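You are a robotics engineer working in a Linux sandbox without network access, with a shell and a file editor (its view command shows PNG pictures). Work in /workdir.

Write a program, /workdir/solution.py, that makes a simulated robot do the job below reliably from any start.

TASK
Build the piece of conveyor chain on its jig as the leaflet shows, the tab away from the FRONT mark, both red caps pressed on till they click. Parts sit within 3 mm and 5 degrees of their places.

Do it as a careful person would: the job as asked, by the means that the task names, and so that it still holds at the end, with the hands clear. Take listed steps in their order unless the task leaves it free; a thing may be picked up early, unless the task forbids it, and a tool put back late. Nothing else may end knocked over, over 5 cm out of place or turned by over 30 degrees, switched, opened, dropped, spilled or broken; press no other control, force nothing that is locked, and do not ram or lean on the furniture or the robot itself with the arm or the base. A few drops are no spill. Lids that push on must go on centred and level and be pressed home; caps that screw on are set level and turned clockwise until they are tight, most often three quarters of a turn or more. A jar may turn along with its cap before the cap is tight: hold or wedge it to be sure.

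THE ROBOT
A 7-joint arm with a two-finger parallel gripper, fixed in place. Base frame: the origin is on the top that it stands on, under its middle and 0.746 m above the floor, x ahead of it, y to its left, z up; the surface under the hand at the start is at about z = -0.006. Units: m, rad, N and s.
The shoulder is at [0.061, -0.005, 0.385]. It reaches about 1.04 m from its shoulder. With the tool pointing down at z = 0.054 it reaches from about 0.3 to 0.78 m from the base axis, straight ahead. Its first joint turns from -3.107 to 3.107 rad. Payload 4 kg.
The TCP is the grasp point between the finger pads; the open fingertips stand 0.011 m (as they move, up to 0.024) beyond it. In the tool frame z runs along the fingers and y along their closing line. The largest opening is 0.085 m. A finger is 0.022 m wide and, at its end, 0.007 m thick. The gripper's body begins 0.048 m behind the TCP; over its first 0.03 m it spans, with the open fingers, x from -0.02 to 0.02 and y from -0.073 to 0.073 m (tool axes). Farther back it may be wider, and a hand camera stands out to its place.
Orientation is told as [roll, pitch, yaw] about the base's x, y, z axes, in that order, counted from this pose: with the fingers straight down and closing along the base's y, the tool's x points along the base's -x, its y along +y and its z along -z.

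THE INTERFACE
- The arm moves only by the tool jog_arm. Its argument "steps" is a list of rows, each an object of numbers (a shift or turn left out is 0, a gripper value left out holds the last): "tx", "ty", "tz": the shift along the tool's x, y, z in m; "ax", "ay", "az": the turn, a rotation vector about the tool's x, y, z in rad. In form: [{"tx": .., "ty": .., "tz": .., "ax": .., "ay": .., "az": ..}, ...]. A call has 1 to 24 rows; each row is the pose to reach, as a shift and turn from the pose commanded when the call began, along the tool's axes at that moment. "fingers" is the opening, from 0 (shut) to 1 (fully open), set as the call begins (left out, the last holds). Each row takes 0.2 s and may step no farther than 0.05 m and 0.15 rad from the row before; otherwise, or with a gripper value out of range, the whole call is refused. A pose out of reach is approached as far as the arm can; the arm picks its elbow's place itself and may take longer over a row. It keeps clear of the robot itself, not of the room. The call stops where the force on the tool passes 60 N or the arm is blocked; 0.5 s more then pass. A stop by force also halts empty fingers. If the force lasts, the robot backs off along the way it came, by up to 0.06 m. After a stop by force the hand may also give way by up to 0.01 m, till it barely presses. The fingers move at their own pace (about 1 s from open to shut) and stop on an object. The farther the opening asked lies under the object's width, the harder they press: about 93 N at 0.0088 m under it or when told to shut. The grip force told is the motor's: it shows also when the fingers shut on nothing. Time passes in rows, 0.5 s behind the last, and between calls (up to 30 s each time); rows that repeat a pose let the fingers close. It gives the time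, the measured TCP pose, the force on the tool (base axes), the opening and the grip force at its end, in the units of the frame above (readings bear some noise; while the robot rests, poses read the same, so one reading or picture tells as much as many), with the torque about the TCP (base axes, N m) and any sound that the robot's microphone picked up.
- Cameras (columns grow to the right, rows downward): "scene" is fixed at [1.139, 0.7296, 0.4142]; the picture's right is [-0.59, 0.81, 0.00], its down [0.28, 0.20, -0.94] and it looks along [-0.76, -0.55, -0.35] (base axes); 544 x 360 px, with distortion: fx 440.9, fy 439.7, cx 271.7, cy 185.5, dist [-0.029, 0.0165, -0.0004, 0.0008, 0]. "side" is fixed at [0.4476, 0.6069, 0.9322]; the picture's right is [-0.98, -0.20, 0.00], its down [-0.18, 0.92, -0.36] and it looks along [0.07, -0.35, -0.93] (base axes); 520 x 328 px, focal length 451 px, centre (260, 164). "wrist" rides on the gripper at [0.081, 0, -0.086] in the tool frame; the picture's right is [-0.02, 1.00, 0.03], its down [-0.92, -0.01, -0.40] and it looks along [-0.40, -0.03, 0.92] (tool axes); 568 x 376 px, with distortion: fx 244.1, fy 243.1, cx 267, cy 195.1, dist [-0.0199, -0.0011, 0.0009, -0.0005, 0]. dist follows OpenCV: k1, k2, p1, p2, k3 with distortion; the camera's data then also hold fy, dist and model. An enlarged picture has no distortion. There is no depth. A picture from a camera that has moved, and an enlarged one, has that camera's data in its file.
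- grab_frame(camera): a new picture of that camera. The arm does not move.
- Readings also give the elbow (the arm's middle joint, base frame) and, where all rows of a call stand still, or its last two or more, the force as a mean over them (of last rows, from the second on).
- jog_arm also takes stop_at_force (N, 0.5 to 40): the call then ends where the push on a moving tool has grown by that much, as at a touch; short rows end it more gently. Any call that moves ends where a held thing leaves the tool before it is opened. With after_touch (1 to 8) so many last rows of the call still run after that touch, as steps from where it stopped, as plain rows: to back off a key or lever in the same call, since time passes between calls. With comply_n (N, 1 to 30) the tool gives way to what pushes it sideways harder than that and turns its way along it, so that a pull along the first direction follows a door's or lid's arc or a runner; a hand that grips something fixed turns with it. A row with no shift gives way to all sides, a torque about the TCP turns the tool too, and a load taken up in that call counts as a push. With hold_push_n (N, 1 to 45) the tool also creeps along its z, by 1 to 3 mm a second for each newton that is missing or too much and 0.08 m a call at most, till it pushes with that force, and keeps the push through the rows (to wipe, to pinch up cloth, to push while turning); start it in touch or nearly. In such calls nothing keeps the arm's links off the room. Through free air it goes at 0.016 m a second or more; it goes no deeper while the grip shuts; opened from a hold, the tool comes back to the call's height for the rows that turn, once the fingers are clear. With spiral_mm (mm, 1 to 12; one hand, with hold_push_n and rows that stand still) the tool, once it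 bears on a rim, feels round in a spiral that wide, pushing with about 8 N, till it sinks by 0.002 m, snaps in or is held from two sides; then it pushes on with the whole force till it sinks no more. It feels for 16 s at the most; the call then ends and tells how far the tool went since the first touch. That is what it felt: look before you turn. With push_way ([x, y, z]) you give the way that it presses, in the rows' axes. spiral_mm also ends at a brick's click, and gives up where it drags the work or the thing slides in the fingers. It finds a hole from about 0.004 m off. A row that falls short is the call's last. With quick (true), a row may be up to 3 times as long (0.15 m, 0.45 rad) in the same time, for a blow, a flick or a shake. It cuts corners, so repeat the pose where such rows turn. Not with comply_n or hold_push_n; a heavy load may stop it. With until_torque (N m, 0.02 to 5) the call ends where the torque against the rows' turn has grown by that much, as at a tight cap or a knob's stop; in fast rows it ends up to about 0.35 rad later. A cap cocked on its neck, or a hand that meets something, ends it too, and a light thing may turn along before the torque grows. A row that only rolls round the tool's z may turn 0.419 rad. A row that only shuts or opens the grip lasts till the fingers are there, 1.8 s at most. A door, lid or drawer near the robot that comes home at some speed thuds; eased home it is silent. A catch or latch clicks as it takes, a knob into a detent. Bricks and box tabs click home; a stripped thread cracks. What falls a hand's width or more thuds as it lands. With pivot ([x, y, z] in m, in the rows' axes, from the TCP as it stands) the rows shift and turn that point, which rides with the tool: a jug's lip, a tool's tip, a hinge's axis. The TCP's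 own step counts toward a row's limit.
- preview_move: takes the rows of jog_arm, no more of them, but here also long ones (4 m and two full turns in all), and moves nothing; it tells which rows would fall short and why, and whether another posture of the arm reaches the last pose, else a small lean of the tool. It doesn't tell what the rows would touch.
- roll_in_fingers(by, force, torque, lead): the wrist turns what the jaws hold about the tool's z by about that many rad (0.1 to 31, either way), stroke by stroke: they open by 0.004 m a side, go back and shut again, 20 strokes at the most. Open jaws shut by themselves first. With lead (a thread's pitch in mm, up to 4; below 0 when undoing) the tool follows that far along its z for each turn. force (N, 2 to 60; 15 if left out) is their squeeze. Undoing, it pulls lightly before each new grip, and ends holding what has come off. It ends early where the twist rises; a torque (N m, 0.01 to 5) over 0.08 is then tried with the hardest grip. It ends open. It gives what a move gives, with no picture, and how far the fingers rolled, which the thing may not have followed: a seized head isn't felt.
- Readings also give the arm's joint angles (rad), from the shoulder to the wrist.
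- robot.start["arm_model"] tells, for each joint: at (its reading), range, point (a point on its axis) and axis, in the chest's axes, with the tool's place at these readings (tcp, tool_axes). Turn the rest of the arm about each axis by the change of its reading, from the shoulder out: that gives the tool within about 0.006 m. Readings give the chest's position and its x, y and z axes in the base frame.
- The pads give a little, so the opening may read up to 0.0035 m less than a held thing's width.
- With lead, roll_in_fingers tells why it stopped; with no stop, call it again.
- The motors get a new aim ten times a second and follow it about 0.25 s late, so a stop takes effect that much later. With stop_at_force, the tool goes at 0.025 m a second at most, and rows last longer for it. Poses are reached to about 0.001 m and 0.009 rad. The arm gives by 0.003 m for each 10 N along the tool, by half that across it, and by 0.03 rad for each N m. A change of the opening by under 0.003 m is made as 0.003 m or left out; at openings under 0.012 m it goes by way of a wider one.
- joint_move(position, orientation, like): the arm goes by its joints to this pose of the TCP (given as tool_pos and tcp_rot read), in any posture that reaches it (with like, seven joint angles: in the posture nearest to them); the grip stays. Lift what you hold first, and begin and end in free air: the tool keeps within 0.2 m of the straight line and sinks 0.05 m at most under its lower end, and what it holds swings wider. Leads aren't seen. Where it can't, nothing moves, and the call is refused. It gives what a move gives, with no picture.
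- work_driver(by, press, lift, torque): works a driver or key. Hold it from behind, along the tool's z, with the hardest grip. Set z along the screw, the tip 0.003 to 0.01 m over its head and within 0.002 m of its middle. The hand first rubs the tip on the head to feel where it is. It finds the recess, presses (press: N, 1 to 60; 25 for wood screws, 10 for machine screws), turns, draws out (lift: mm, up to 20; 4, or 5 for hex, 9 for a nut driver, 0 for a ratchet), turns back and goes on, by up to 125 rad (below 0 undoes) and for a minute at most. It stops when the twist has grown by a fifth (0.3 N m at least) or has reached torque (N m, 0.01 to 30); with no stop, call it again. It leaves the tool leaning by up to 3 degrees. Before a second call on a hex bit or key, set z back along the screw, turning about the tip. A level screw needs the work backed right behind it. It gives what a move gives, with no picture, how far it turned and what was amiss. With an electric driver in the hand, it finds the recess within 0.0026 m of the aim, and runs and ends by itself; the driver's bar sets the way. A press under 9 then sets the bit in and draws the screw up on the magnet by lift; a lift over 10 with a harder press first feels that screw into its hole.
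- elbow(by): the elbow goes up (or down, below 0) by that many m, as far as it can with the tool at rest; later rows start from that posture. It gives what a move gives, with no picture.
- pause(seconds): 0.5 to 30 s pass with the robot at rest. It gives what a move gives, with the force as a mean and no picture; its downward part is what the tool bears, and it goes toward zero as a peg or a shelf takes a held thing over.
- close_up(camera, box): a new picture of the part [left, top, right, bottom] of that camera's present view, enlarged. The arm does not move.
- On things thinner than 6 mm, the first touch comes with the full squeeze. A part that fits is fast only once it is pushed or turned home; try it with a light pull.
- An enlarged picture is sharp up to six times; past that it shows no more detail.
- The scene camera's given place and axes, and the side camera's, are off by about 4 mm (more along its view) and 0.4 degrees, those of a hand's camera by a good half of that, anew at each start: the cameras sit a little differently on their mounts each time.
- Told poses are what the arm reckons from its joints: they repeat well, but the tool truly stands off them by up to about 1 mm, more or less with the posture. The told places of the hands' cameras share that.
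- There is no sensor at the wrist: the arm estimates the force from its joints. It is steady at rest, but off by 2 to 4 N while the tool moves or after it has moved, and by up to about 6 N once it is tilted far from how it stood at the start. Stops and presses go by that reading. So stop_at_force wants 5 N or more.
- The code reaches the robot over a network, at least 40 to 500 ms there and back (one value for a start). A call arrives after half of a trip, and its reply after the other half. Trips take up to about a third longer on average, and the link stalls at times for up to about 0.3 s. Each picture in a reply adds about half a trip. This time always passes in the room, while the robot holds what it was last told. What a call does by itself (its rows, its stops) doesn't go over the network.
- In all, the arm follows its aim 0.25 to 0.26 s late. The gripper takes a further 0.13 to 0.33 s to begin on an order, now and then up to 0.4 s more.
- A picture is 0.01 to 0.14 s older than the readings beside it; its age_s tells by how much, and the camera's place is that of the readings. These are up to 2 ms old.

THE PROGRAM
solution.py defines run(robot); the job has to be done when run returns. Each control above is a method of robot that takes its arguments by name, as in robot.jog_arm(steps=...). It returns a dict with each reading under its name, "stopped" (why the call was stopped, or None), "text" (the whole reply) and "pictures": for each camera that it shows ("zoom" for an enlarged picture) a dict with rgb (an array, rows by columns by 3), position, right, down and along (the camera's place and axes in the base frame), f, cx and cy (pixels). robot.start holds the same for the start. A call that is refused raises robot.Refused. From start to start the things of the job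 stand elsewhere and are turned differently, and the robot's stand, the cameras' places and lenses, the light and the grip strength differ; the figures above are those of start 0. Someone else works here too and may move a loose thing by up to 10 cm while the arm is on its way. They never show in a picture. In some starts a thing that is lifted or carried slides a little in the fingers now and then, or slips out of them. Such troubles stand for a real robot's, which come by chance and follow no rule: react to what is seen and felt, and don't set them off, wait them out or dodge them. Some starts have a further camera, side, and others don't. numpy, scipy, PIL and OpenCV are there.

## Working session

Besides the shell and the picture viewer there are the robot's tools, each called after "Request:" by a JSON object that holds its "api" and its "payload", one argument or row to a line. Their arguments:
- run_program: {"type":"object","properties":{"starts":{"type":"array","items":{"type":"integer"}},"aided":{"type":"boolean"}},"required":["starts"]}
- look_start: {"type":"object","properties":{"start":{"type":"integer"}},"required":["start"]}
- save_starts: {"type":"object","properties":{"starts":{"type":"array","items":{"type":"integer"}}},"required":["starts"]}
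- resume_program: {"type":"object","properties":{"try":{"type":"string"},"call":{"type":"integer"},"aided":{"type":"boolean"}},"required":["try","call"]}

Start 0 reads:
t: 0.0
tool_pos: [0.4843, 0.2456, 0.3601]
tcp_rot: [0.002, 0.0, 0.0]
contact_force: [0.0, 0.0, 0.0]
wrist_torque: [0.0, 0.0, 0.0]
opening: 0.0852
gripper_force: 0.1
joint angles: [0.272, 0.503, -0.405, 1.388, 0.197, 1.292, 2.454]
elbow: [0.2548, 0.0481, 0.7551]
chest position: [-0.0, -0.0001, 0.3849]
chest axes: [[1.0, 0.0, 0.0], [0.0, 1.0, 0.0], [0.0, 0.0, 1.0]]
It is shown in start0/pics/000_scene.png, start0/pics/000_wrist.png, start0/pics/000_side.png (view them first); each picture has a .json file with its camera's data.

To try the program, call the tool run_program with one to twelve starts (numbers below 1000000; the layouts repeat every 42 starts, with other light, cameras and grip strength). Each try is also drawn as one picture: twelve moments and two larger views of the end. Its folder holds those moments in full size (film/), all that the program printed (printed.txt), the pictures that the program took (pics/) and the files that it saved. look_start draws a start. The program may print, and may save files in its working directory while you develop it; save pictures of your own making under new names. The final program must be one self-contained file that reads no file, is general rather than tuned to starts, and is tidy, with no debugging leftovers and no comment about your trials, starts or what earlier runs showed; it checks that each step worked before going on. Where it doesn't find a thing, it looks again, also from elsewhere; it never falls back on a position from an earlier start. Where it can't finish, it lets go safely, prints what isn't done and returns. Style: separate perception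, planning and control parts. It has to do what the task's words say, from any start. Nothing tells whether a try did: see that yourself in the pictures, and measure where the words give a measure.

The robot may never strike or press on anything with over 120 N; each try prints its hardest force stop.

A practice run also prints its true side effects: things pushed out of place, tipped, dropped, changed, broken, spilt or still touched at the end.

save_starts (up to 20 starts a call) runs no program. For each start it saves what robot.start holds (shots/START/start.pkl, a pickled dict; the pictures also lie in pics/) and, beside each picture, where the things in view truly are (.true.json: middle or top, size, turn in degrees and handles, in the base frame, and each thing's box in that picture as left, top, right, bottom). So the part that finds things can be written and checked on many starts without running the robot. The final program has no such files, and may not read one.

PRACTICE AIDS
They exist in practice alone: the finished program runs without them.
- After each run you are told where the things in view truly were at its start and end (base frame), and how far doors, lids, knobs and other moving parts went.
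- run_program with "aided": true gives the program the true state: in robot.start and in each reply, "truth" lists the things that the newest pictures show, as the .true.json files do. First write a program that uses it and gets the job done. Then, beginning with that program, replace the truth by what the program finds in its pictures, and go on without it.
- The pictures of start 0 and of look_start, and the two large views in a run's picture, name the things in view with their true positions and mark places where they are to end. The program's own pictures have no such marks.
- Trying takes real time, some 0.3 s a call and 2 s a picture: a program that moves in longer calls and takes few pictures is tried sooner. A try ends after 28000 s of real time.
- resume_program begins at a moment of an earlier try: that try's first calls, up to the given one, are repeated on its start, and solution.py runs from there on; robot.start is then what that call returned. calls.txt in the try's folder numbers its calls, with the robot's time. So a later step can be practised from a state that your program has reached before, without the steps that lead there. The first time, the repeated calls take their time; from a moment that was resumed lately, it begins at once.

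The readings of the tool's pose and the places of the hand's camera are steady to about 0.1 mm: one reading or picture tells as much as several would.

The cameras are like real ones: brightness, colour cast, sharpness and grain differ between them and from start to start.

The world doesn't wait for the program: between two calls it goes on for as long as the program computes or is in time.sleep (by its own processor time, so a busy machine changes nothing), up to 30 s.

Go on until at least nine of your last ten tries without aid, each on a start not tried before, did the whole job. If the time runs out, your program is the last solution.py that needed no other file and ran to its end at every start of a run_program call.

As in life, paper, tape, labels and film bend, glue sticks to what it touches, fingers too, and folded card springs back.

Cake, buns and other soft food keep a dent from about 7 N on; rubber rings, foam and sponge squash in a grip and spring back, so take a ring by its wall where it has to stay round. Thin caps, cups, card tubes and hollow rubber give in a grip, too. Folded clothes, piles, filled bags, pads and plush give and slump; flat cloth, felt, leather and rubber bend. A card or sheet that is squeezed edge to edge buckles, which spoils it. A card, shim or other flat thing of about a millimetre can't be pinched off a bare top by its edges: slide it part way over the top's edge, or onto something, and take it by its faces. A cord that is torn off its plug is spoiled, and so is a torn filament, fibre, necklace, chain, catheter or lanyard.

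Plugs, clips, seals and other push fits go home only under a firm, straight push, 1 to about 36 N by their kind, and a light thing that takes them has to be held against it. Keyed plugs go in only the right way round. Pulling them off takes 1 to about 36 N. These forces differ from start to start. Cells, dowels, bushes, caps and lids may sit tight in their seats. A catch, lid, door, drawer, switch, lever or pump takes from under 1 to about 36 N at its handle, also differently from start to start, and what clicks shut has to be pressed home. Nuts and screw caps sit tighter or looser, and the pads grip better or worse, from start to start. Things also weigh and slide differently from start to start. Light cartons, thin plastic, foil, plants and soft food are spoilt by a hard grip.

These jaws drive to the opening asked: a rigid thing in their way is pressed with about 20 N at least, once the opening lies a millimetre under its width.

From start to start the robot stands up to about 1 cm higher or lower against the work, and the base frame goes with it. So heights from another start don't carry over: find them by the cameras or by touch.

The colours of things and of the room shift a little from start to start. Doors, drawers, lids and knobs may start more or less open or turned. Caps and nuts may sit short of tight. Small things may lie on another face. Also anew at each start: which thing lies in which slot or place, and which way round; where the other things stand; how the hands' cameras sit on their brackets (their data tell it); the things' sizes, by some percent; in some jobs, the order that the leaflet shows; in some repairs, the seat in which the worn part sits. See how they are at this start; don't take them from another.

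```bash
cd /workdir; ls -laR . | head -50; for f in start0/pics/*.json; do echo $f; cat $f; echo; done; nproc; python3 -V; pip list 2>/dev/null
```

```text
.:
total 16
drwxr-xr-x  4 agent agent 4096 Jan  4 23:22 .
drwxr-xr-x 22 root  root  4096 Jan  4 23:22 ..
drwxr-xr-x  2 agent agent 4096 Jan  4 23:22 pics
drwxr-xr-x  3 agent agent 4096 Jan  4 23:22 start0

./pics:
total 8
drwxr-xr-x 2 agent agent 4096 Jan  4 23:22 .
drwxr-xr-x 4 agent agent 4096 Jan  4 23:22 ..

./start0:
total 12
drwxr-xr-x 3 agent agent 4096 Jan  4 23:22 .
drwxr-xr-x 4 agent agent 4096 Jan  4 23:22 ..
drwxr-xr-x 2 agent agent 4096 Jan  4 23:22 pics

./start0/pics:
total 900
drwxr-xr-x 2 agent agent   4096 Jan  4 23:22 .
drwxr-xr-x 3 agent agent   4096 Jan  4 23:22 ..
-rw-r--r-- 1 agent agent    274 Jan  1  1970 000_scene.json
-rw-r--r-- 1 agent agent 307376 Jan  1  1970 000_scene.png
-rw-r--r-- 1 agent agent    199 Jan  1  1970 000_side.json
-rw-r--r-- 1 agent agent 247363 Jan  1  1970 000_side.png
-rw-r--r-- 1 agent agent    280 Jan  1  1970 000_wrist.json
-rw-r--r-- 1 agent agent 337696 Jan  1  1970 000_wrist.png
start0/pics/000_scene.json
{"position": [1.139, 0.7296, 0.4142], "right": [-0.5891, 0.8081, 0.0], "down": [0.2793, 0.2036, -0.9384], "along": [-0.7583, -0.5528, -0.3456], "f": 440.9, "cx": 271.7, "cy": 185.5, "fy": 439.7, "dist": [-0.029, 0.0165, -0.0004, 0.0008, 0], "model": "radial", "age_s": 0.12}
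start0/pics/000_side.json
{"position": [0.4476, 0.6069, 0.9322], "right": [-0.9805, -0.1963, 0.0], "down": [-0.1835, 0.9165, -0.3555], "along": [0.0698, -0.3486, -0.9347], "f": 450.6, "cx": 260.0, "cy": 164.0, "age_s": 0.084}
start0/pics/000_wrist.json
{"position": [0.4031, 0.2448, 0.4463], "right": [0.0155, 0.9997, -0.0223], "down": [0.9154, -0.0052, 0.4025], "along": [0.4023, -0.0267, -0.9152], "f": 244.1, "cx": 267.0, "cy": 195.1, "fy": 243.1, "dist": [-0.0199, -0.0011, 0.0009, -0.0005, 0], "model": "radial", "age_s": 0.013}
2
Python 3.13.15
```

View /workdir/start0/pics/000_scene.png

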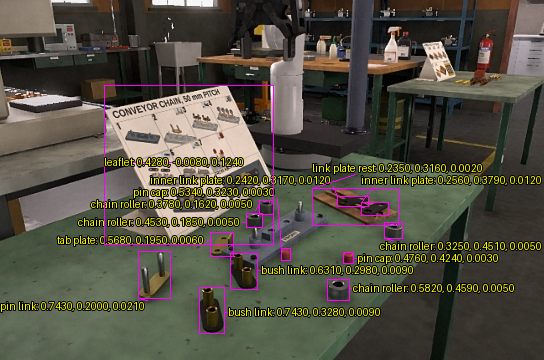

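View /workdir/start0/pics/000_wrist.png

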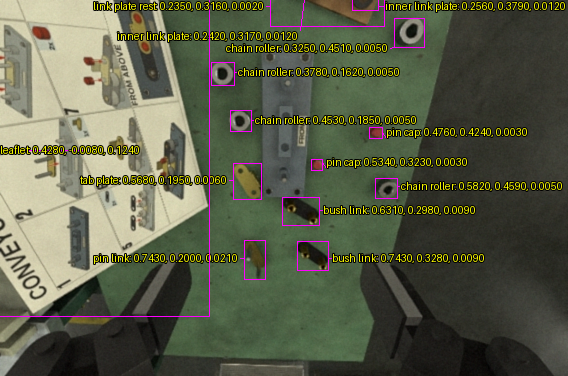

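View /workdir/start0/pics/000_side.png

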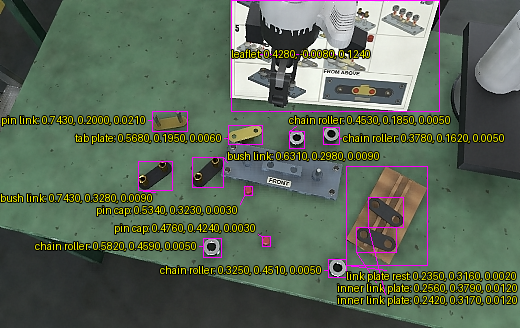

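Request:
{"api": "save_starts", "payload": {
  "starts": [0,1,2,3,4,5,6,7,8,9,10,11,12,13,14,15,16,17,18,19]
}}

```text
shots/0: start.pkl, pics/000_scene.true.json, pics/000_wrist.true.json, pics/000_side.true.json
shots/1: start.pkl, pics/000_scene.true.json, pics/000_wrist.true.json, pics/000_side.true.json
shots/2: start.pkl, pics/000_scene.true.json, pics/000_wrist.true.json, pics/000_side.true.json
shots/3: start.pkl, pics/000_scene.true.json, pics/000_wrist.true.json, pics/000_side.true.json
shots/4: start.pkl, pics/000_scene.true.json, pics/000_wrist.true.json, pics/000_side.true.json
shots/5: start.pkl, pics/000_scene.true.json, pics/000_wrist.true.json, pics/000_side.true.json
shots/6: start.pkl, pics/000_scene.true.json, pics/000_wrist.true.json, pics/000_side.true.json
shots/7: start.pkl, pics/000_scene.true.json, pics/000_wrist.true.json, pics/000_side.true.json
shots/8: start.pkl, pics/000_scene.true.json, pics/000_wrist.true.json, pics/000_side.true.json
shots/9: start.pkl, pics/000_scene.true.json, pics/000_wrist.true.json, pics/000_side.true.json
shots/10: start.pkl, pics/000_scene.true.json, pics/000_wrist.true.json, pics/000_side.true.json
shots/11: start.pkl, pics/000_scene.true.json, pics/000_wrist.true.json, pics/000_side.true.json
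shots/12: start.pkl, pics/000_scene.true.json, pics/000_wrist.true.json, pics/000_side.true.json
shots/13: start.pkl, pics/000_scene.true.json, pics/000_wrist.true.json, pics/000_side.true.json
shots/14: start.pkl, pics/000_scene.true.json, pics/000_wrist.true.json, pics/000_side.true.json
shots/15: start.pkl, pics/000_scene.true.json, pics/000_wrist.true.json, pics/000_side.true.json
shots/16: start.pkl, pics/000_scene.true.json, pics/000_wrist.true.json, pics/000_side.true.json
shots/17: start.pkl, pics/000_scene.true.json, pics/000_wrist.true.json, pics/000_side.true.json
shots/18: start.pkl, pics/000_scene.true.json, pics/000_wrist.true.json, pics/000_side.true.json
shots/19: start.pkl, pics/000_scene.true.json, pics/000_wrist.true.json, pics/000_side.true.json
```

```bash
cd /workdir; ls -R shots | head -40; cat shots/0/pics/*scene.true.json; python3 -c "
import pickle
d=pickle.load(open('shots/0/start.pkl','rb'))
for k,v in d.items():
    if k!='pictures': print(k,':',v)
for k,v in d['pictures'].items(): print(k,{a:b for a,b in v.items() if a!='rgb'})
import cv2,scipy,numpy;print(cv2.__version__,scipy.__version__,numpy.__version__)
"; free -g
```

```text
shots:
0
1
10
11
12
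13
14
15
16
17
18
19
2
3
4
5
6
7
8
9

shots/0:
pics
start.pkl

shots/0/pics:
000_scene.json
000_scene.png
000_scene.true.json
000_side.json
000_side.png
000_side.true.json
000_wrist.json
000_wrist.png
000_wrist.true.json

shots/1:
pics
start.pkl
{"time_s": 0.0, "things": [{"name": "pin link", "centre": [0.743, 0.2, 0.021], "size": [0.078, 0.027, 0.053], "yaw": -159.0, "tilt": 0, "foot_top_z": [-0.006, 0.047], "box": [138, 251, 170, 298]}, {"name": "bush link", "centre": [0.743, 0.328, 0.009], "size": [0.082, 0.031, 0.03], "yaw": 51.0, "tilt": 0, "foot_top_z": [-0.006, 0.024], "box": [199, 287, 224, 333]}, {"name": "inner link plate", "centre": [0.256, 0.379, 0.012], "size": [0.082, 0.031, 0.004], "yaw": 169.0, "tilt": 0, "foot_top_z": [0.01, 0.014], "box": [361, 202, 388, 215]}, {"name": "bush link", "centre": [0.631, 0.298, 0.009], "size": [0.082, 0.031, 0.03], "yaw": 57.0, "tilt": 0, "foot_top_z": [-0.006, 0.024], "box": [230, 253, 257, 289]}, {"name": "inner link plate", "centre": [0.242, 0.317, 0.012], "size": [0.082, 0.031, 0.004], "yaw": -29.0, "tilt": 0, "foot_top_z": [0.01, 0.014], "box": [337, 196, 368, 206]}, {"name": "chain roller", "centre": [0.325, 0.451, 0.005], "size": [0.034, 0.034, 0.021], "yaw": 121.0, "tilt": 0, "foot_top_z": [-0.006, 0.015], "box": [384, 222, 402, 238]}, {"name": "chain roller", "centre": [0.453, 0.185, 0.005], "size": [0.034, 0.034, 0.021], "yaw": -78.0, "tilt": 0, "foot_top_z": [-0.006, 0.015], "box": [246, 213, 262, 227]}, {"name": "chain roller", "centre": [0.582, 0.459, 0.005], "size": [0.034, 0.034, 0.021], "yaw": 146.0, "tilt": 0, "foot_top_z": [-0.006, 0.015], "box": [327, 279, 349, 300]}, {"name": "chain roller", "centre": [0.378, 0.162, 0.005], "size": [0.034, 0.034, 0.021], "yaw": 40.0, "tilt": 0, "foot_top_z": [-0.006, 0.015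], "box": [259, 200, 273, 214]}, {"name": "tab plate", "centre": [0.568, 0.195, 0.006], "size": [0.078, 0.036, 0.025], "yaw": 28.0, "tilt": 0, "foot_top_z": [-0.006, 0.019], "box": [210, 232, 233, 256]}, {"name": "pin cap", "centre": [0.534, 0.323, 0.003], "size": [0.017, 0.017, 0.017], "yaw": -174.0, "tilt": 0, "foot_top_z": [-0.006, 0.011], "box": [281, 248, 290, 260]}, {"name": "pin cap", "centre": [0.476, 0.424, 0.003], "size": [0.017, 0.017, 0.017], "yaw": 123.0, "tilt": 0, "foot_top_z": [-0.006, 0.011], "box": [343, 252, 353, 263]}, {"name": "leaflet", "centre": [0.428, -0.008, 0.124], "size": [0.41, 0.188, 0.259], "yaw": -174.0, "tilt": 0, "foot_top_z": [-0.006, 0.253], "box": [104, 85, 273, 244]}, {"name": "link plate rest", "centre": [0.235, 0.316, 0.002], "size": [0.099, 0.19, 0.016], "yaw": 160.0, "tilt": 0, "foot_top_z": [-0.006, 0.01], "box": [312, 188, 398, 225]}]}stopped : None
text : t: 0.0
tool_pos: [0.4843, 0.2456, 0.3601]
tcp_rot: [0.002, 0.0, 0.0]
contact_force: [0.0, 0.0, 0.0]
wrist_torque: [0.0, 0.0, 0.0]
opening: 0.0852
gripper_force: 0.1
joint angles: [0.272, 0.503, -0.405, 1.388, 0.197, 1.292, 2.454]
elbow: [0.2548, 0.0481, 0.7551]
chest position: [-0.0, -0.0001, 0.3849]
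chest axes: [[1.0, 0.0, 0.0], [0.0, 1.0, 0.0], [0.0, 0.0, 1.0]]
t : 0.0
tool_pos : [0.4843, 0.2456, 0.3601]
tcp_rot : [0.002, 0.0, 0.0]
contact_force : [0.0, 0.0, 0.0]
wrist_torque : [0.0, 0.0, 0.0]
opening : 0.0852
gripper_force : 0.1
joint angles : [0.272, 0.503, -0.405, 1.388, 0.197, 1.292, 2.454]
elbow : [0.2548, 0.0481, 0.7551]
chest position : [-0.0, -0.0001, 0.3849]
chest axes : [[1.0, 0.0, 0.0], [0.0, 1.0, 0.0], [0.0, 0.0, 1.0]]
arm_model : {'at': [0.27245, 0.50213, -0.40439, 1.38701, 0.19705, 1.29137, 2.45463], 'range': [[-3.05433, 3.05433], [-2.19911, 2.19911], [-3.05433, 3.05433], [0.03491, 2.53073], [-3.05433, 3.05433], [-2.04204, 2.04204], [-3.05433, 3.05433]], 'point': [[0.06, 0.0, -0.1283], [0.0614, -0.0052, 0.0], [0.1607, 0.0159, 0.1844], [0.2545, 0.0483, 0.3701], [0.4058, 0.1803, 0.314], [0.4845, 0.2451, 0.2848], [0.4843, 0.2454, 0.1174]], 'axis': [[0.0, 0.0, 1.0], [-0.2692, 0.9631, 0.0], [-0.4636, -0.1296, -0.8765], [-0.5796, 0.7925, 0.1894], [-0.7436, -0.6095, 0.2749], [-0.6337, 0.7736, 0.0012], [0.0001, -0.0015, 1.0]], 'slides': [False, False, False, False, False, False, False], 'tcp': [0.4843, 0.2456, -0.0247], 'tool_axes': [[-1.0, 0.0006, 0.0001], [0.0006, 1.0, 0.0015], [-0.0001, 0.0015, -1.0]]}
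scene {'position': array([1.139 , 0.7296, 0.4142]), 'right': array([-0.5891,  0.8081,  0.    ]), 'down': array([ 0.2793,  0.2036, -0.9384]), 'along': array([-0.7583, -0.5528, -0.3456]), 'f': 440.9, 'cx': 271.7, 'cy': 185.5, 'fy': 439.7, 'dist': array([-0.029 ,  0.0165, -0.0004,  0.0008,  0.    ]), 'model': 'radial', 'age_s': 0.12}
wrist {'position': array([0.4031, 0.2448, 0.4463]), 'right': array([ 0.0155,  0.9997, -0.0223]), 'down': array([ 0.9154, -0.0052,  0.4025]), 'along': array([ 0.4023, -0.0267, -0.9152]), 'f': 244.1, 'cx': 267.0, 'cy': 195.1, 'fy': 243.1, 'dist': array([-0.0199, -0.0011,  0.0009, -0.0005,  0.    ]), 'model': 'radial', 'age_s': 0.013}
side {'position': array([0.4476, 0.6069, 0.9322]), 'right': array([-0.9805, -0.1963,  0.    ]), 'down': array([-0.1835,  0.9165, -0.3555]), 'along': array([ 0.0698, -0.3486, -0.9347]), 'f': 450.6, 'cx': 260.0, 'cy': 164.0, 'age_s': 0.084}
4.12.0 1.16.1 2.3.5
               total        used        free      shared  buff/cache   available
Mem:               3           0           3           0           0           3
Swap:              0           0           0
```

```bash
cd /workdir; mkdir -p dev; cat > dev/mont.py <<'E'
import sys,cv2,numpy as np
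def mont(fs,out,cols=3,s=1.0):
    ims=[cv2.imread(f) if isinstance(f,str) else f for f in fs]
    ims=[cv2.resize(i,None,fx=s,fy=s,interpolation=cv2.INTER_CUBIC if s>1 else cv2.INTER_AREA) for i in ims]
    h=max(i.shape[0] for i in ims);w=max(i.shape[1] for i in ims)
    rows=(len(ims)+cols-1)//cols
    M=np.zeros((rows*h,cols*w,3),np.uint8)
    for k,i in enumerate(ims):
        M[k//cols*h:k//cols*h+i.shape[0],k%cols*w:k%cols*w+i.shape[1]]=i
    cv2.imwrite(out,M)
if __name__=='__main__':
    mont(sys.argv[4:],sys.argv[1],int(sys.argv[2]),float(sys.argv[3]))
E
python3 dev/mont.py pics/m_wrist.png 3 1 $(for i in 0 1 2 3 4 5 6 7 8 9 10 11; do echo shots/$i/pics/000_wrist.png; done)
python3 dev/mont.py pics/m_scene.png 3 1 $(for i in 0 1 2 3 4 5 6 7 8 9 10 11; do echo shots/$i/pics/000_scene.png; done)
python3 dev/mont.py pics/m_side.png 3 1 $(for i in 0 1 2 3 4 5 6 7 8 9 10 11; do echo shots/$i/pics/000_side.png; done)
python3 - <<'E'
import json,pickle,glob
for s in range(20):
    d=pickle.load(open(f'shots/{s}/start.pkl','rb'))
    print('==',s,d['tool_pos'],d['tcp_rot'],d['joint angles'],{k:(v['rgb'].shape,v['f'],list(map(float,v['position']))) for k,v in d['pictures'].items()})
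    seen={}
    for f in glob.glob(f'shots/{s}/pics/*.true.json'):
        for t in json.load(open(f))['things']:
            seen[(t['name'],tuple(t['centre']))]=t
    if s<5:
      for k,t in sorted(seen.items()): print('  ',t['name'],t['centre'],t['size'],t['yaw'],t['tilt'],t['foot_top_z'])
E
```

```text
== 0 [0.4843, 0.2456, 0.3601] [0.002, 0.0, 0.0] [0.272, 0.503, -0.405, 1.388, 0.197, 1.292, 2.454] {'scene': ((360, 544, 3), 440.9, [1.139, 0.7296, 0.4142]), 'wrist': ((376, 568, 3), 244.1, [0.4031, 0.2448, 0.4463]), 'side': ((328, 520, 3), 450.6, [0.4476, 0.6069, 0.9322])}
   bush link [0.631, 0.298, 0.009] [0.082, 0.031, 0.03] 57.0 0 [-0.006, 0.024]
   bush link [0.743, 0.328, 0.009] [0.082, 0.031, 0.03] 51.0 0 [-0.006, 0.024]
   chain roller [0.325, 0.451, 0.005] [0.034, 0.034, 0.021] 121.0 0 [-0.006, 0.015]
   chain roller [0.378, 0.162, 0.005] [0.034, 0.034, 0.021] 40.0 0 [-0.006, 0.015]
   chain roller [0.453, 0.185, 0.005] [0.034, 0.034, 0.021] -78.0 0 [-0.006, 0.015]
   chain roller [0.582, 0.459, 0.005] [0.034, 0.034, 0.021] 146.0 0 [-0.006, 0.015]
   inner link plate [0.242, 0.317, 0.012] [0.082, 0.031, 0.004] -29.0 0 [0.01, 0.014]
   inner link plate [0.256, 0.379, 0.012] [0.082, 0.031, 0.004] 169.0 0 [0.01, 0.014]
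   leaflet [0.428, -0.008, 0.124] [0.41, 0.188, 0.259] -174.0 0 [-0.006, 0.253]
   link plate rest [0.235, 0.316, 0.002] [0.099, 0.19, 0.016] 160.0 0 [-0.006, 0.01]
   pin cap [0.476, 0.424, 0.003] [0.017, 0.017, 0.017] 123.0 0 [-0.006, 0.011]
   pin cap [0.534, 0.323, 0.003] [0.017, 0.017, 0.017] -174.0 0 [-0.006, 0.011]
   pin link [0.743, 0.2, 0.021] [0.078, 0.027, 0.053] -159.0 0 [-0.006, 0.047]
   tab plate [0.568, 0.195, 0.006] [0.078, 0.036, 0.025] 28.0 0 [-0.006, 0.019]
== 1 [0.4906, -0.2296, 0.3662] [0.0, -0.001, 0.0] [-0.119, 0.492, 0.602, 1.41, -0.281, 1.325, -2.407] {'scene': ((360, 544, 3), 462.2, [1.4108, -0.2909, 0.3617]), 'wrist': ((376, 568, 3), 234.1, [0.4148, -0.2347, 0.4511]), 'side': ((328, 520, 3), 395.4, [0.6414, 0.2187, 1.0536])}
   bush link [0.569, -0.223, 0.015] [0.082, 0.031, 0.03] -27.0 0 [0.0, 0.029]
   bush link [0.635, -0.288, 0.015] [0.082, 0.031, 0.03] 70.0 0 [0.0, 0.029]
   chain roller [0.557, 0.093, 0.01] [0.034, 0.034, 0.021] 171.0 0 [0.0, 0.021]
   chain roller [0.622, 0.045, 0.01] [0.034, 0.034, 0.021] 117.0 0 [0.0, 0.021]
   chain roller [0.736, -0.075, 0.01] [0.034, 0.034, 0.021] 14.0 0 [0.0, 0.021]
   chain roller [0.815, -0.055, 0.01] [0.034, 0.034, 0.021] 31.0 0 [0.0, 0.021]
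   inner link plate [0.424, 0.207, 0.018] [0.082, 0.031, 0.004] 106.0 0 [0.016, 0.02]
   inner link plate [0.473, 0.235, 0.018] [0.082, 0.031, 0.004] 127.0 0 [0.016, 0.02]
   leaflet [0.338, -0.243, 0.143] [0.452, 0.207, 0.286] 134.0 0 [0.0, 0.286]
   pin cap [0.625, 0.164, 0.008] [0.017, 0.017, 0.017] 67.0 0 [0.0, 0.017]
   pin cap [0.779, 0.005, 0.008] [0.017, 0.017, 0.017] 44.0 0 [0.0, 0.017]
   pin link [0.756, -0.193, 0.026] [0.078, 0.027, 0.053] -107.0 0 [0.0, 0.053]
   tab plate [0.677, 0.095, 0.012] [0.078, 0.036, 0.025] 57.0 0 [0.0, 0.024]
== 2 [0.5345, -0.0179, 0.3457] [0.0, -0.002, 0.0] [-0.691, 0.757, -1.244, 1.461, 0.717, 1.431, 2.578] {'scene': ((360, 544, 3), 481.0, [1.3186, 0.5014, 0.5024]), 'wrist': ((376, 568, 3), 217.2, [0.4525, -0.0183, 0.429]), 'side': ((328, 520, 3), 402.9, [0.7707, 0.0091, 1.0384])}
   bush link [0.325, 0.035, 0.012] [0.079, 0.03, 0.029] 144.0 0 [-0.002, 0.027]
   bush link [0.45, 0.285, 0.012] [0.079, 0.03, 0.029] -100.0 0 [-0.002, 0.027]
   chain roller [0.165, 0.148, 0.008] [0.033, 0.033, 0.02] 155.0 0 [-0.002, 0.018]
   chain roller [0.386, 0.197, 0.008] [0.033, 0.033, 0.02] -35.0 0 [-0.002, 0.018]
   chain roller [0.525, 0.125, 0.008] [0.033, 0.033, 0.02] -109.0 0 [-0.002, 0.018]
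   chain roller [0.594, 0.168, 0.008] [0.033, 0.033, 0.02] 22.0 0 [-0.002, 0.018]
   inner link plate [0.642, 0.4, 0.016] [0.079, 0.03, 0.004] 92.0 0 [0.014, 0.018]
   inner link plate [0.701, 0.382, 0.016] [0.079, 0.03, 0.004] 70.0 0 [0.014, 0.018]
   pin cap [0.572, 0.096, 0.006] [0.017, 0.017, 0.017] -79.0 0 [-0.002, 0.015]
   pin cap [0.63, 0.25, 0.006] [0.017, 0.017, 0.017] -23.0 0 [-0.002, 0.015]
   pin link [0.327, 0.153, 0.024] [0.075, 0.026, 0.051] -65.0 0 [-0.002, 0.049]
   tab plate [0.658, 0.315, 0.01] [0.075, 0.035, 0.024] 146.0 0 [-0.002, 0.022]
== 3 [0.2196, 0.4387, 0.2806] [0.0, 0.002, 0.0] [1.141, 0.499, -0.113, 1.627, 0.063, 1.019, 1.868] {'scene': ((360, 544, 3), 446.9, [-0.1826, 0.8571, 0.5332]), 'wrist': ((376, 568, 3), 230.2, [0.1433, 0.4407, 0.3664]), 'side': ((328, 520, 3), 248.1, [0.4471, 0.502, 1.0388])}
   bush link [0.547, 0.167, 0.006] [0.08, 0.03, 0.029] 127.0 0 [-0.009, 0.02]
   bush link [0.617, 0.408, 0.006] [0.08, 0.03, 0.029] -97.0 0 [-0.009, 0.02]
   chain roller [0.275, 0.169, 0.002] [0.033, 0.033, 0.021] 169.0 0 [-0.009, 0.012]
   chain roller [0.369, 0.401, 0.002] [0.033, 0.033, 0.021] 37.0 0 [-0.009, 0.012]
   chain roller [0.428, 0.196, 0.002] [0.033, 0.033, 0.021] -113.0 0 [-0.009, 0.012]
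   chain roller [0.736, 0.252, 0.002] [0.033, 0.033, 0.021] 124.0 0 [-0.009, 0.012]
   inner link plate [0.189, 0.344, 0.01] [0.08, 0.03, 0.004] 15.0 0 [0.008, 0.012]
   inner link plate [0.204, 0.292, 0.01] [0.08, 0.03, 0.004] 175.0 0 [0.008, 0.012]
   link plate rest [0.206, 0.282, 0.0] [0.099, 0.182, 0.016] -166.0 0 [-0.009, 0.008]
   pin cap [0.432, 0.459, 0.0] [0.017, 0.017, 0.017] -178.0 0 [-0.009, 0.008]
   pin cap [0.535, 0.447, 0.0] [0.017, 0.017, 0.017] -173.0 0 [-0.009, 0.008]
   pin link [0.636, 0.264, 0.017] [0.076, 0.026, 0.052] -113.0 0 [-0.009, 0.043]
   tab plate [0.244, 0.495, 0.003] [0.076, 0.035, 0.024] 42.0 0 [-0.009, 0.015]
== 4 [0.2069, 0.4102, 0.3504] [0.0, 0.0, 0.003] [1.148, 0.356, -0.105, 1.606, 0.04, 1.18, 1.883] {'scene': ((360, 544, 3), 476.2, [1.3246, 0.4197, 0.5587]), 'wrist': ((376, 568, 3), 213.4, [0.125, 0.4038, 0.4348]), 'side': ((328, 520, 3), 329.4, [0.7195, -0.0382, 1.0412])}
   bush link [0.394, -0.03, 0.013] [0.078, 0.029, 0.028] 132.0 0 [-0.001, 0.027]
   bush link [0.51, 0.018, 0.013] [0.078, 0.029, 0.028] 170.0 0 [-0.001, 0.027]
   chain roller [0.443, 0.24, 0.009] [0.032, 0.032, 0.02] -136.0 0 [-0.001, 0.019]
   chain roller [0.486, 0.336, 0.009] [0.032, 0.032, 0.02] -49.0 0 [-0.001, 0.019]
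   chain roller [0.63, 0.147, 0.009] [0.032, 0.032, 0.02] -6.0 0 [-0.001, 0.019]
   chain roller [0.706, 0.07, 0.009] [0.032, 0.032, 0.02] -41.0 0 [-0.001, 0.019]
   inner link plate [0.683, 0.283, 0.016] [0.078, 0.029, 0.004] 31.0 0 [0.014, 0.018]
   inner link plate [0.716, 0.225, 0.016] [0.078, 0.029, 0.004] 23.0 0 [0.014, 0.018]
   leaflet [0.359, 0.45, 0.136] [0.433, 0.199, 0.274] 32.0 0 [-0.001, 0.272]
   pin cap [0.416, 0.022, 0.007] [0.017, 0.017, 0.017] 58.0 0 [-0.001, 0.015]
   pin cap [0.565, 0.139, 0.007] [0.017, 0.017, 0.017] 73.0 0 [-0.001, 0.015]
   pin link [0.345, 0.162, 0.024] [0.074, 0.025, 0.051] 6.0 0 [-0.001, 0.049]
   tab plate [0.708, 0.359, 0.016] [0.074, 0.034, 0.023] 10.0 9 [-0.003, 0.034]
== 5 [-0.0426, 0.4578, 0.3157] [0.002, 0.0, 0.0] [1.702, 0.464, -0.131, 1.56, 0.065, 1.121, 1.295] {'scene': ((360, 544, 3), 430.5, [0.4059, -0.299, 0.4423]), 'wrist': ((376, 568, 3), 249.7, [-0.1179, 0.4541, 0.402]), 'side': ((328, 520, 3), 450.6, [0.5977, 0.4151, 1.3661])}
== 6 [0.5499, -0.1859, 0.2623] [0.0, -0.002, 0.0] [-0.003, 0.686, 0.627, 1.463, -0.424, 1.131, -2.436] {'scene': ((360, 544, 3), 473.0, [0.2874, -0.7877, 0.4049]), 'wrist': ((376, 568, 3), 192.5, [0.4686, -0.1861, 0.3491]), 'side': ((328, 520, 3), 358.0, [0.6989, -0.0577, 1.0553])}
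== 7 [0.4986, 0.2155, 0.2812] [0.0, 0.0, 0.0] [0.119, 0.606, -0.545, 1.536, 0.337, 1.096, 2.402] {'scene': ((360, 544, 3), 481.0, [0.6362, 1.6083, 0.5836]), 'wrist': ((376, 568, 3), 209.0, [0.4239, 0.2198, 0.3651]), 'side': ((328, 520, 3), 450.6, [0.7719, 0.5164, 1.3313])}
== 8 [0.5432, 0.0034, 0.3542] [0.0, 0.0, 0.002] [0.723, 0.773, 1.398, 1.466, -0.759, 1.527, -2.491] {'scene': ((360, 544, 3), 462.9, [1.2694, -0.1732, 0.4782]), 'wrist': ((376, 568, 3), 253.4, [0.4669, 0.0033, 0.4375]), 'side': ((328, 520, 3), 447.1, [0.5841, 0.1899, 1.0197])}
== 9 [0.2719, 0.3416, 0.3574] [0.0, 0.0, 0.0] [0.942, 0.276, -0.091, 1.7, 0.026, 1.168, 2.103] {'scene': ((360, 544, 3), 485.8, [-0.3771, 0.6967, 0.3207]), 'wrist': ((376, 568, 3), 259.0, [0.1957, 0.339, 0.4393]), 'side': ((328, 520, 3), 360.4, [0.5548, 0.6578, 1.0037])}
== 10 [0.5355, 0.088, 0.2909] [0.0, 0.002, 0.0] [-0.354, 0.705, -0.932, 1.529, 0.588, 1.211, 2.466] {'scene': ((360, 544, 3), 462.2, [1.1925, 0.5671, 0.3375]), 'wrist': ((376, 568, 3), 251.8, [0.4532, 0.0907, 0.3739]), 'side': ((328, 520, 3), 345.2, [0.6141, -0.0842, 1.0601])}
== 11 [0.4758, 0.2624, 0.3227] [0.0, 0.0, 0.0] [0.293, 0.543, -0.433, 1.456, 0.236, 1.194, 2.384] {'scene': ((360, 544, 3), 466.9, [1.3309, 0.4139, 0.3811]), 'wrist': ((376, 568, 3), 254.3, [0.3969, 0.2609, 0.4093]), 'side': ((328, 520, 3), 295.0, [0.7408, 0.4214, 1.0093])}
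== 12 [0.4098, 0.1709, 0.2653] [0.0, 0.0, 0.0] [-0.002, 0.44, -0.618, 1.895, 0.319, 0.906, 2.372] {'scene': ((360, 544, 3), 455.8, [1.4233, -0.2293, 0.3698]), 'wrist': ((376, 568, 3), 241.1, [0.334, 0.1725, 0.3523]), 'side': ((328, 520, 3), 327.6, [0.7208, 0.1997, 1.0181])}
== 13 [0.3761, 0.3475, 0.3418] [0.002, 0.0, 0.0] [0.737, 0.442, -0.14, 1.51, 0.063, 1.194, 2.257] {'scene': ((360, 544, 3), 453.5, [-0.699, 0.3635, 0.4236]), 'wrist': ((376, 568, 3), 233.0, [0.2925, 0.3518, 0.4286]), 'side': ((328, 520, 3), 359.8, [-0.0772, 0.6435, 1.0404])}
== 14 [0.4712, 0.0114, 0.3579] [0.0, -0.002, -0.002] [-0.796, 0.831, -1.595, 1.646, 0.833, 1.538, 2.293] {'scene': ((360, 544, 3), 452.4, [0.3619, -0.6689, 0.4835]), 'wrist': ((376, 568, 3), 257.2, [0.3892, 0.0131, 0.4426]), 'side': ((328, 520, 3), 405.5, [0.8836, -0.1762, 0.9879])}
== 15 [0.3766, 0.4244, 0.2707] [0.0, 0.0, 0.0] [0.867, 0.641, -0.105, 1.407, 0.07, 1.1, 2.159] {'scene': ((360, 544, 3), 481.0, [0.7542, -0.3732, 0.3769]), 'wrist': ((376, 568, 3), 203.7, [0.303, 0.4252, 0.3516]), 'side': ((328, 520, 3), 419.8, [0.7404, 0.4511, 1.0021])}
== 16 [0.5002, -0.2131, 0.3284] [0.002, 0.0, 0.002] [-0.11, 0.52, 0.548, 1.484, -0.281, 1.216, -2.443] {'scene': ((360, 544, 3), 429.6, [1.3895, 0.2974, 0.5245]), 'wrist': ((376, 568, 3), 209.2, [0.4187, -0.217, 0.4095]), 'side': ((328, 520, 3), 382.0, [0.9152, 0.0705, 0.9891])}
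== 17 [0.5376, -0.0813, 0.3481] [0.0, 0.0, 0.002] [0.347, 0.553, 0.853, 1.466, -0.422, 1.312, -2.601] {'scene': ((360, 544, 3), 482.7, [1.2083, 0.3502, 0.5133]), 'wrist': ((376, 568, 3), 247.3, [0.4617, -0.083, 0.4311]), 'side': ((328, 520, 3), 421.6, [0.5291, 0.2724, 0.9638])}
== 18 [0.3805, -0.404, 0.3166] [0.0, 0.0, 0.0] [-0.651, 0.576, 0.424, 1.4, -0.243, 1.218, -2.044] {'scene': ((360, 544, 3), 436.9, [0.3467, 0.6756, 0.3343]), 'wrist': ((376, 568, 3), 236.1, [0.3002, -0.4058, 0.403]), 'side': ((328, 520, 3), 387.5, [0.7205, -0.3311, 1.0365])}
== 19 [0.4741, 0.2655, 0.3288] [0.0, -0.002, 0.0] [0.305, 0.536, -0.426, 1.445, 0.229, 1.21, 2.382] {'scene': ((360, 544, 3), 452.1, [0.6799, -0.4309, 0.5345]), 'wrist': ((376, 568, 3), 213.1, [0.3947, 0.2601, 0.4119]), 'side': ((328, 520, 3), 335.2, [0.5007, 0.4766, 1.0671])}
```

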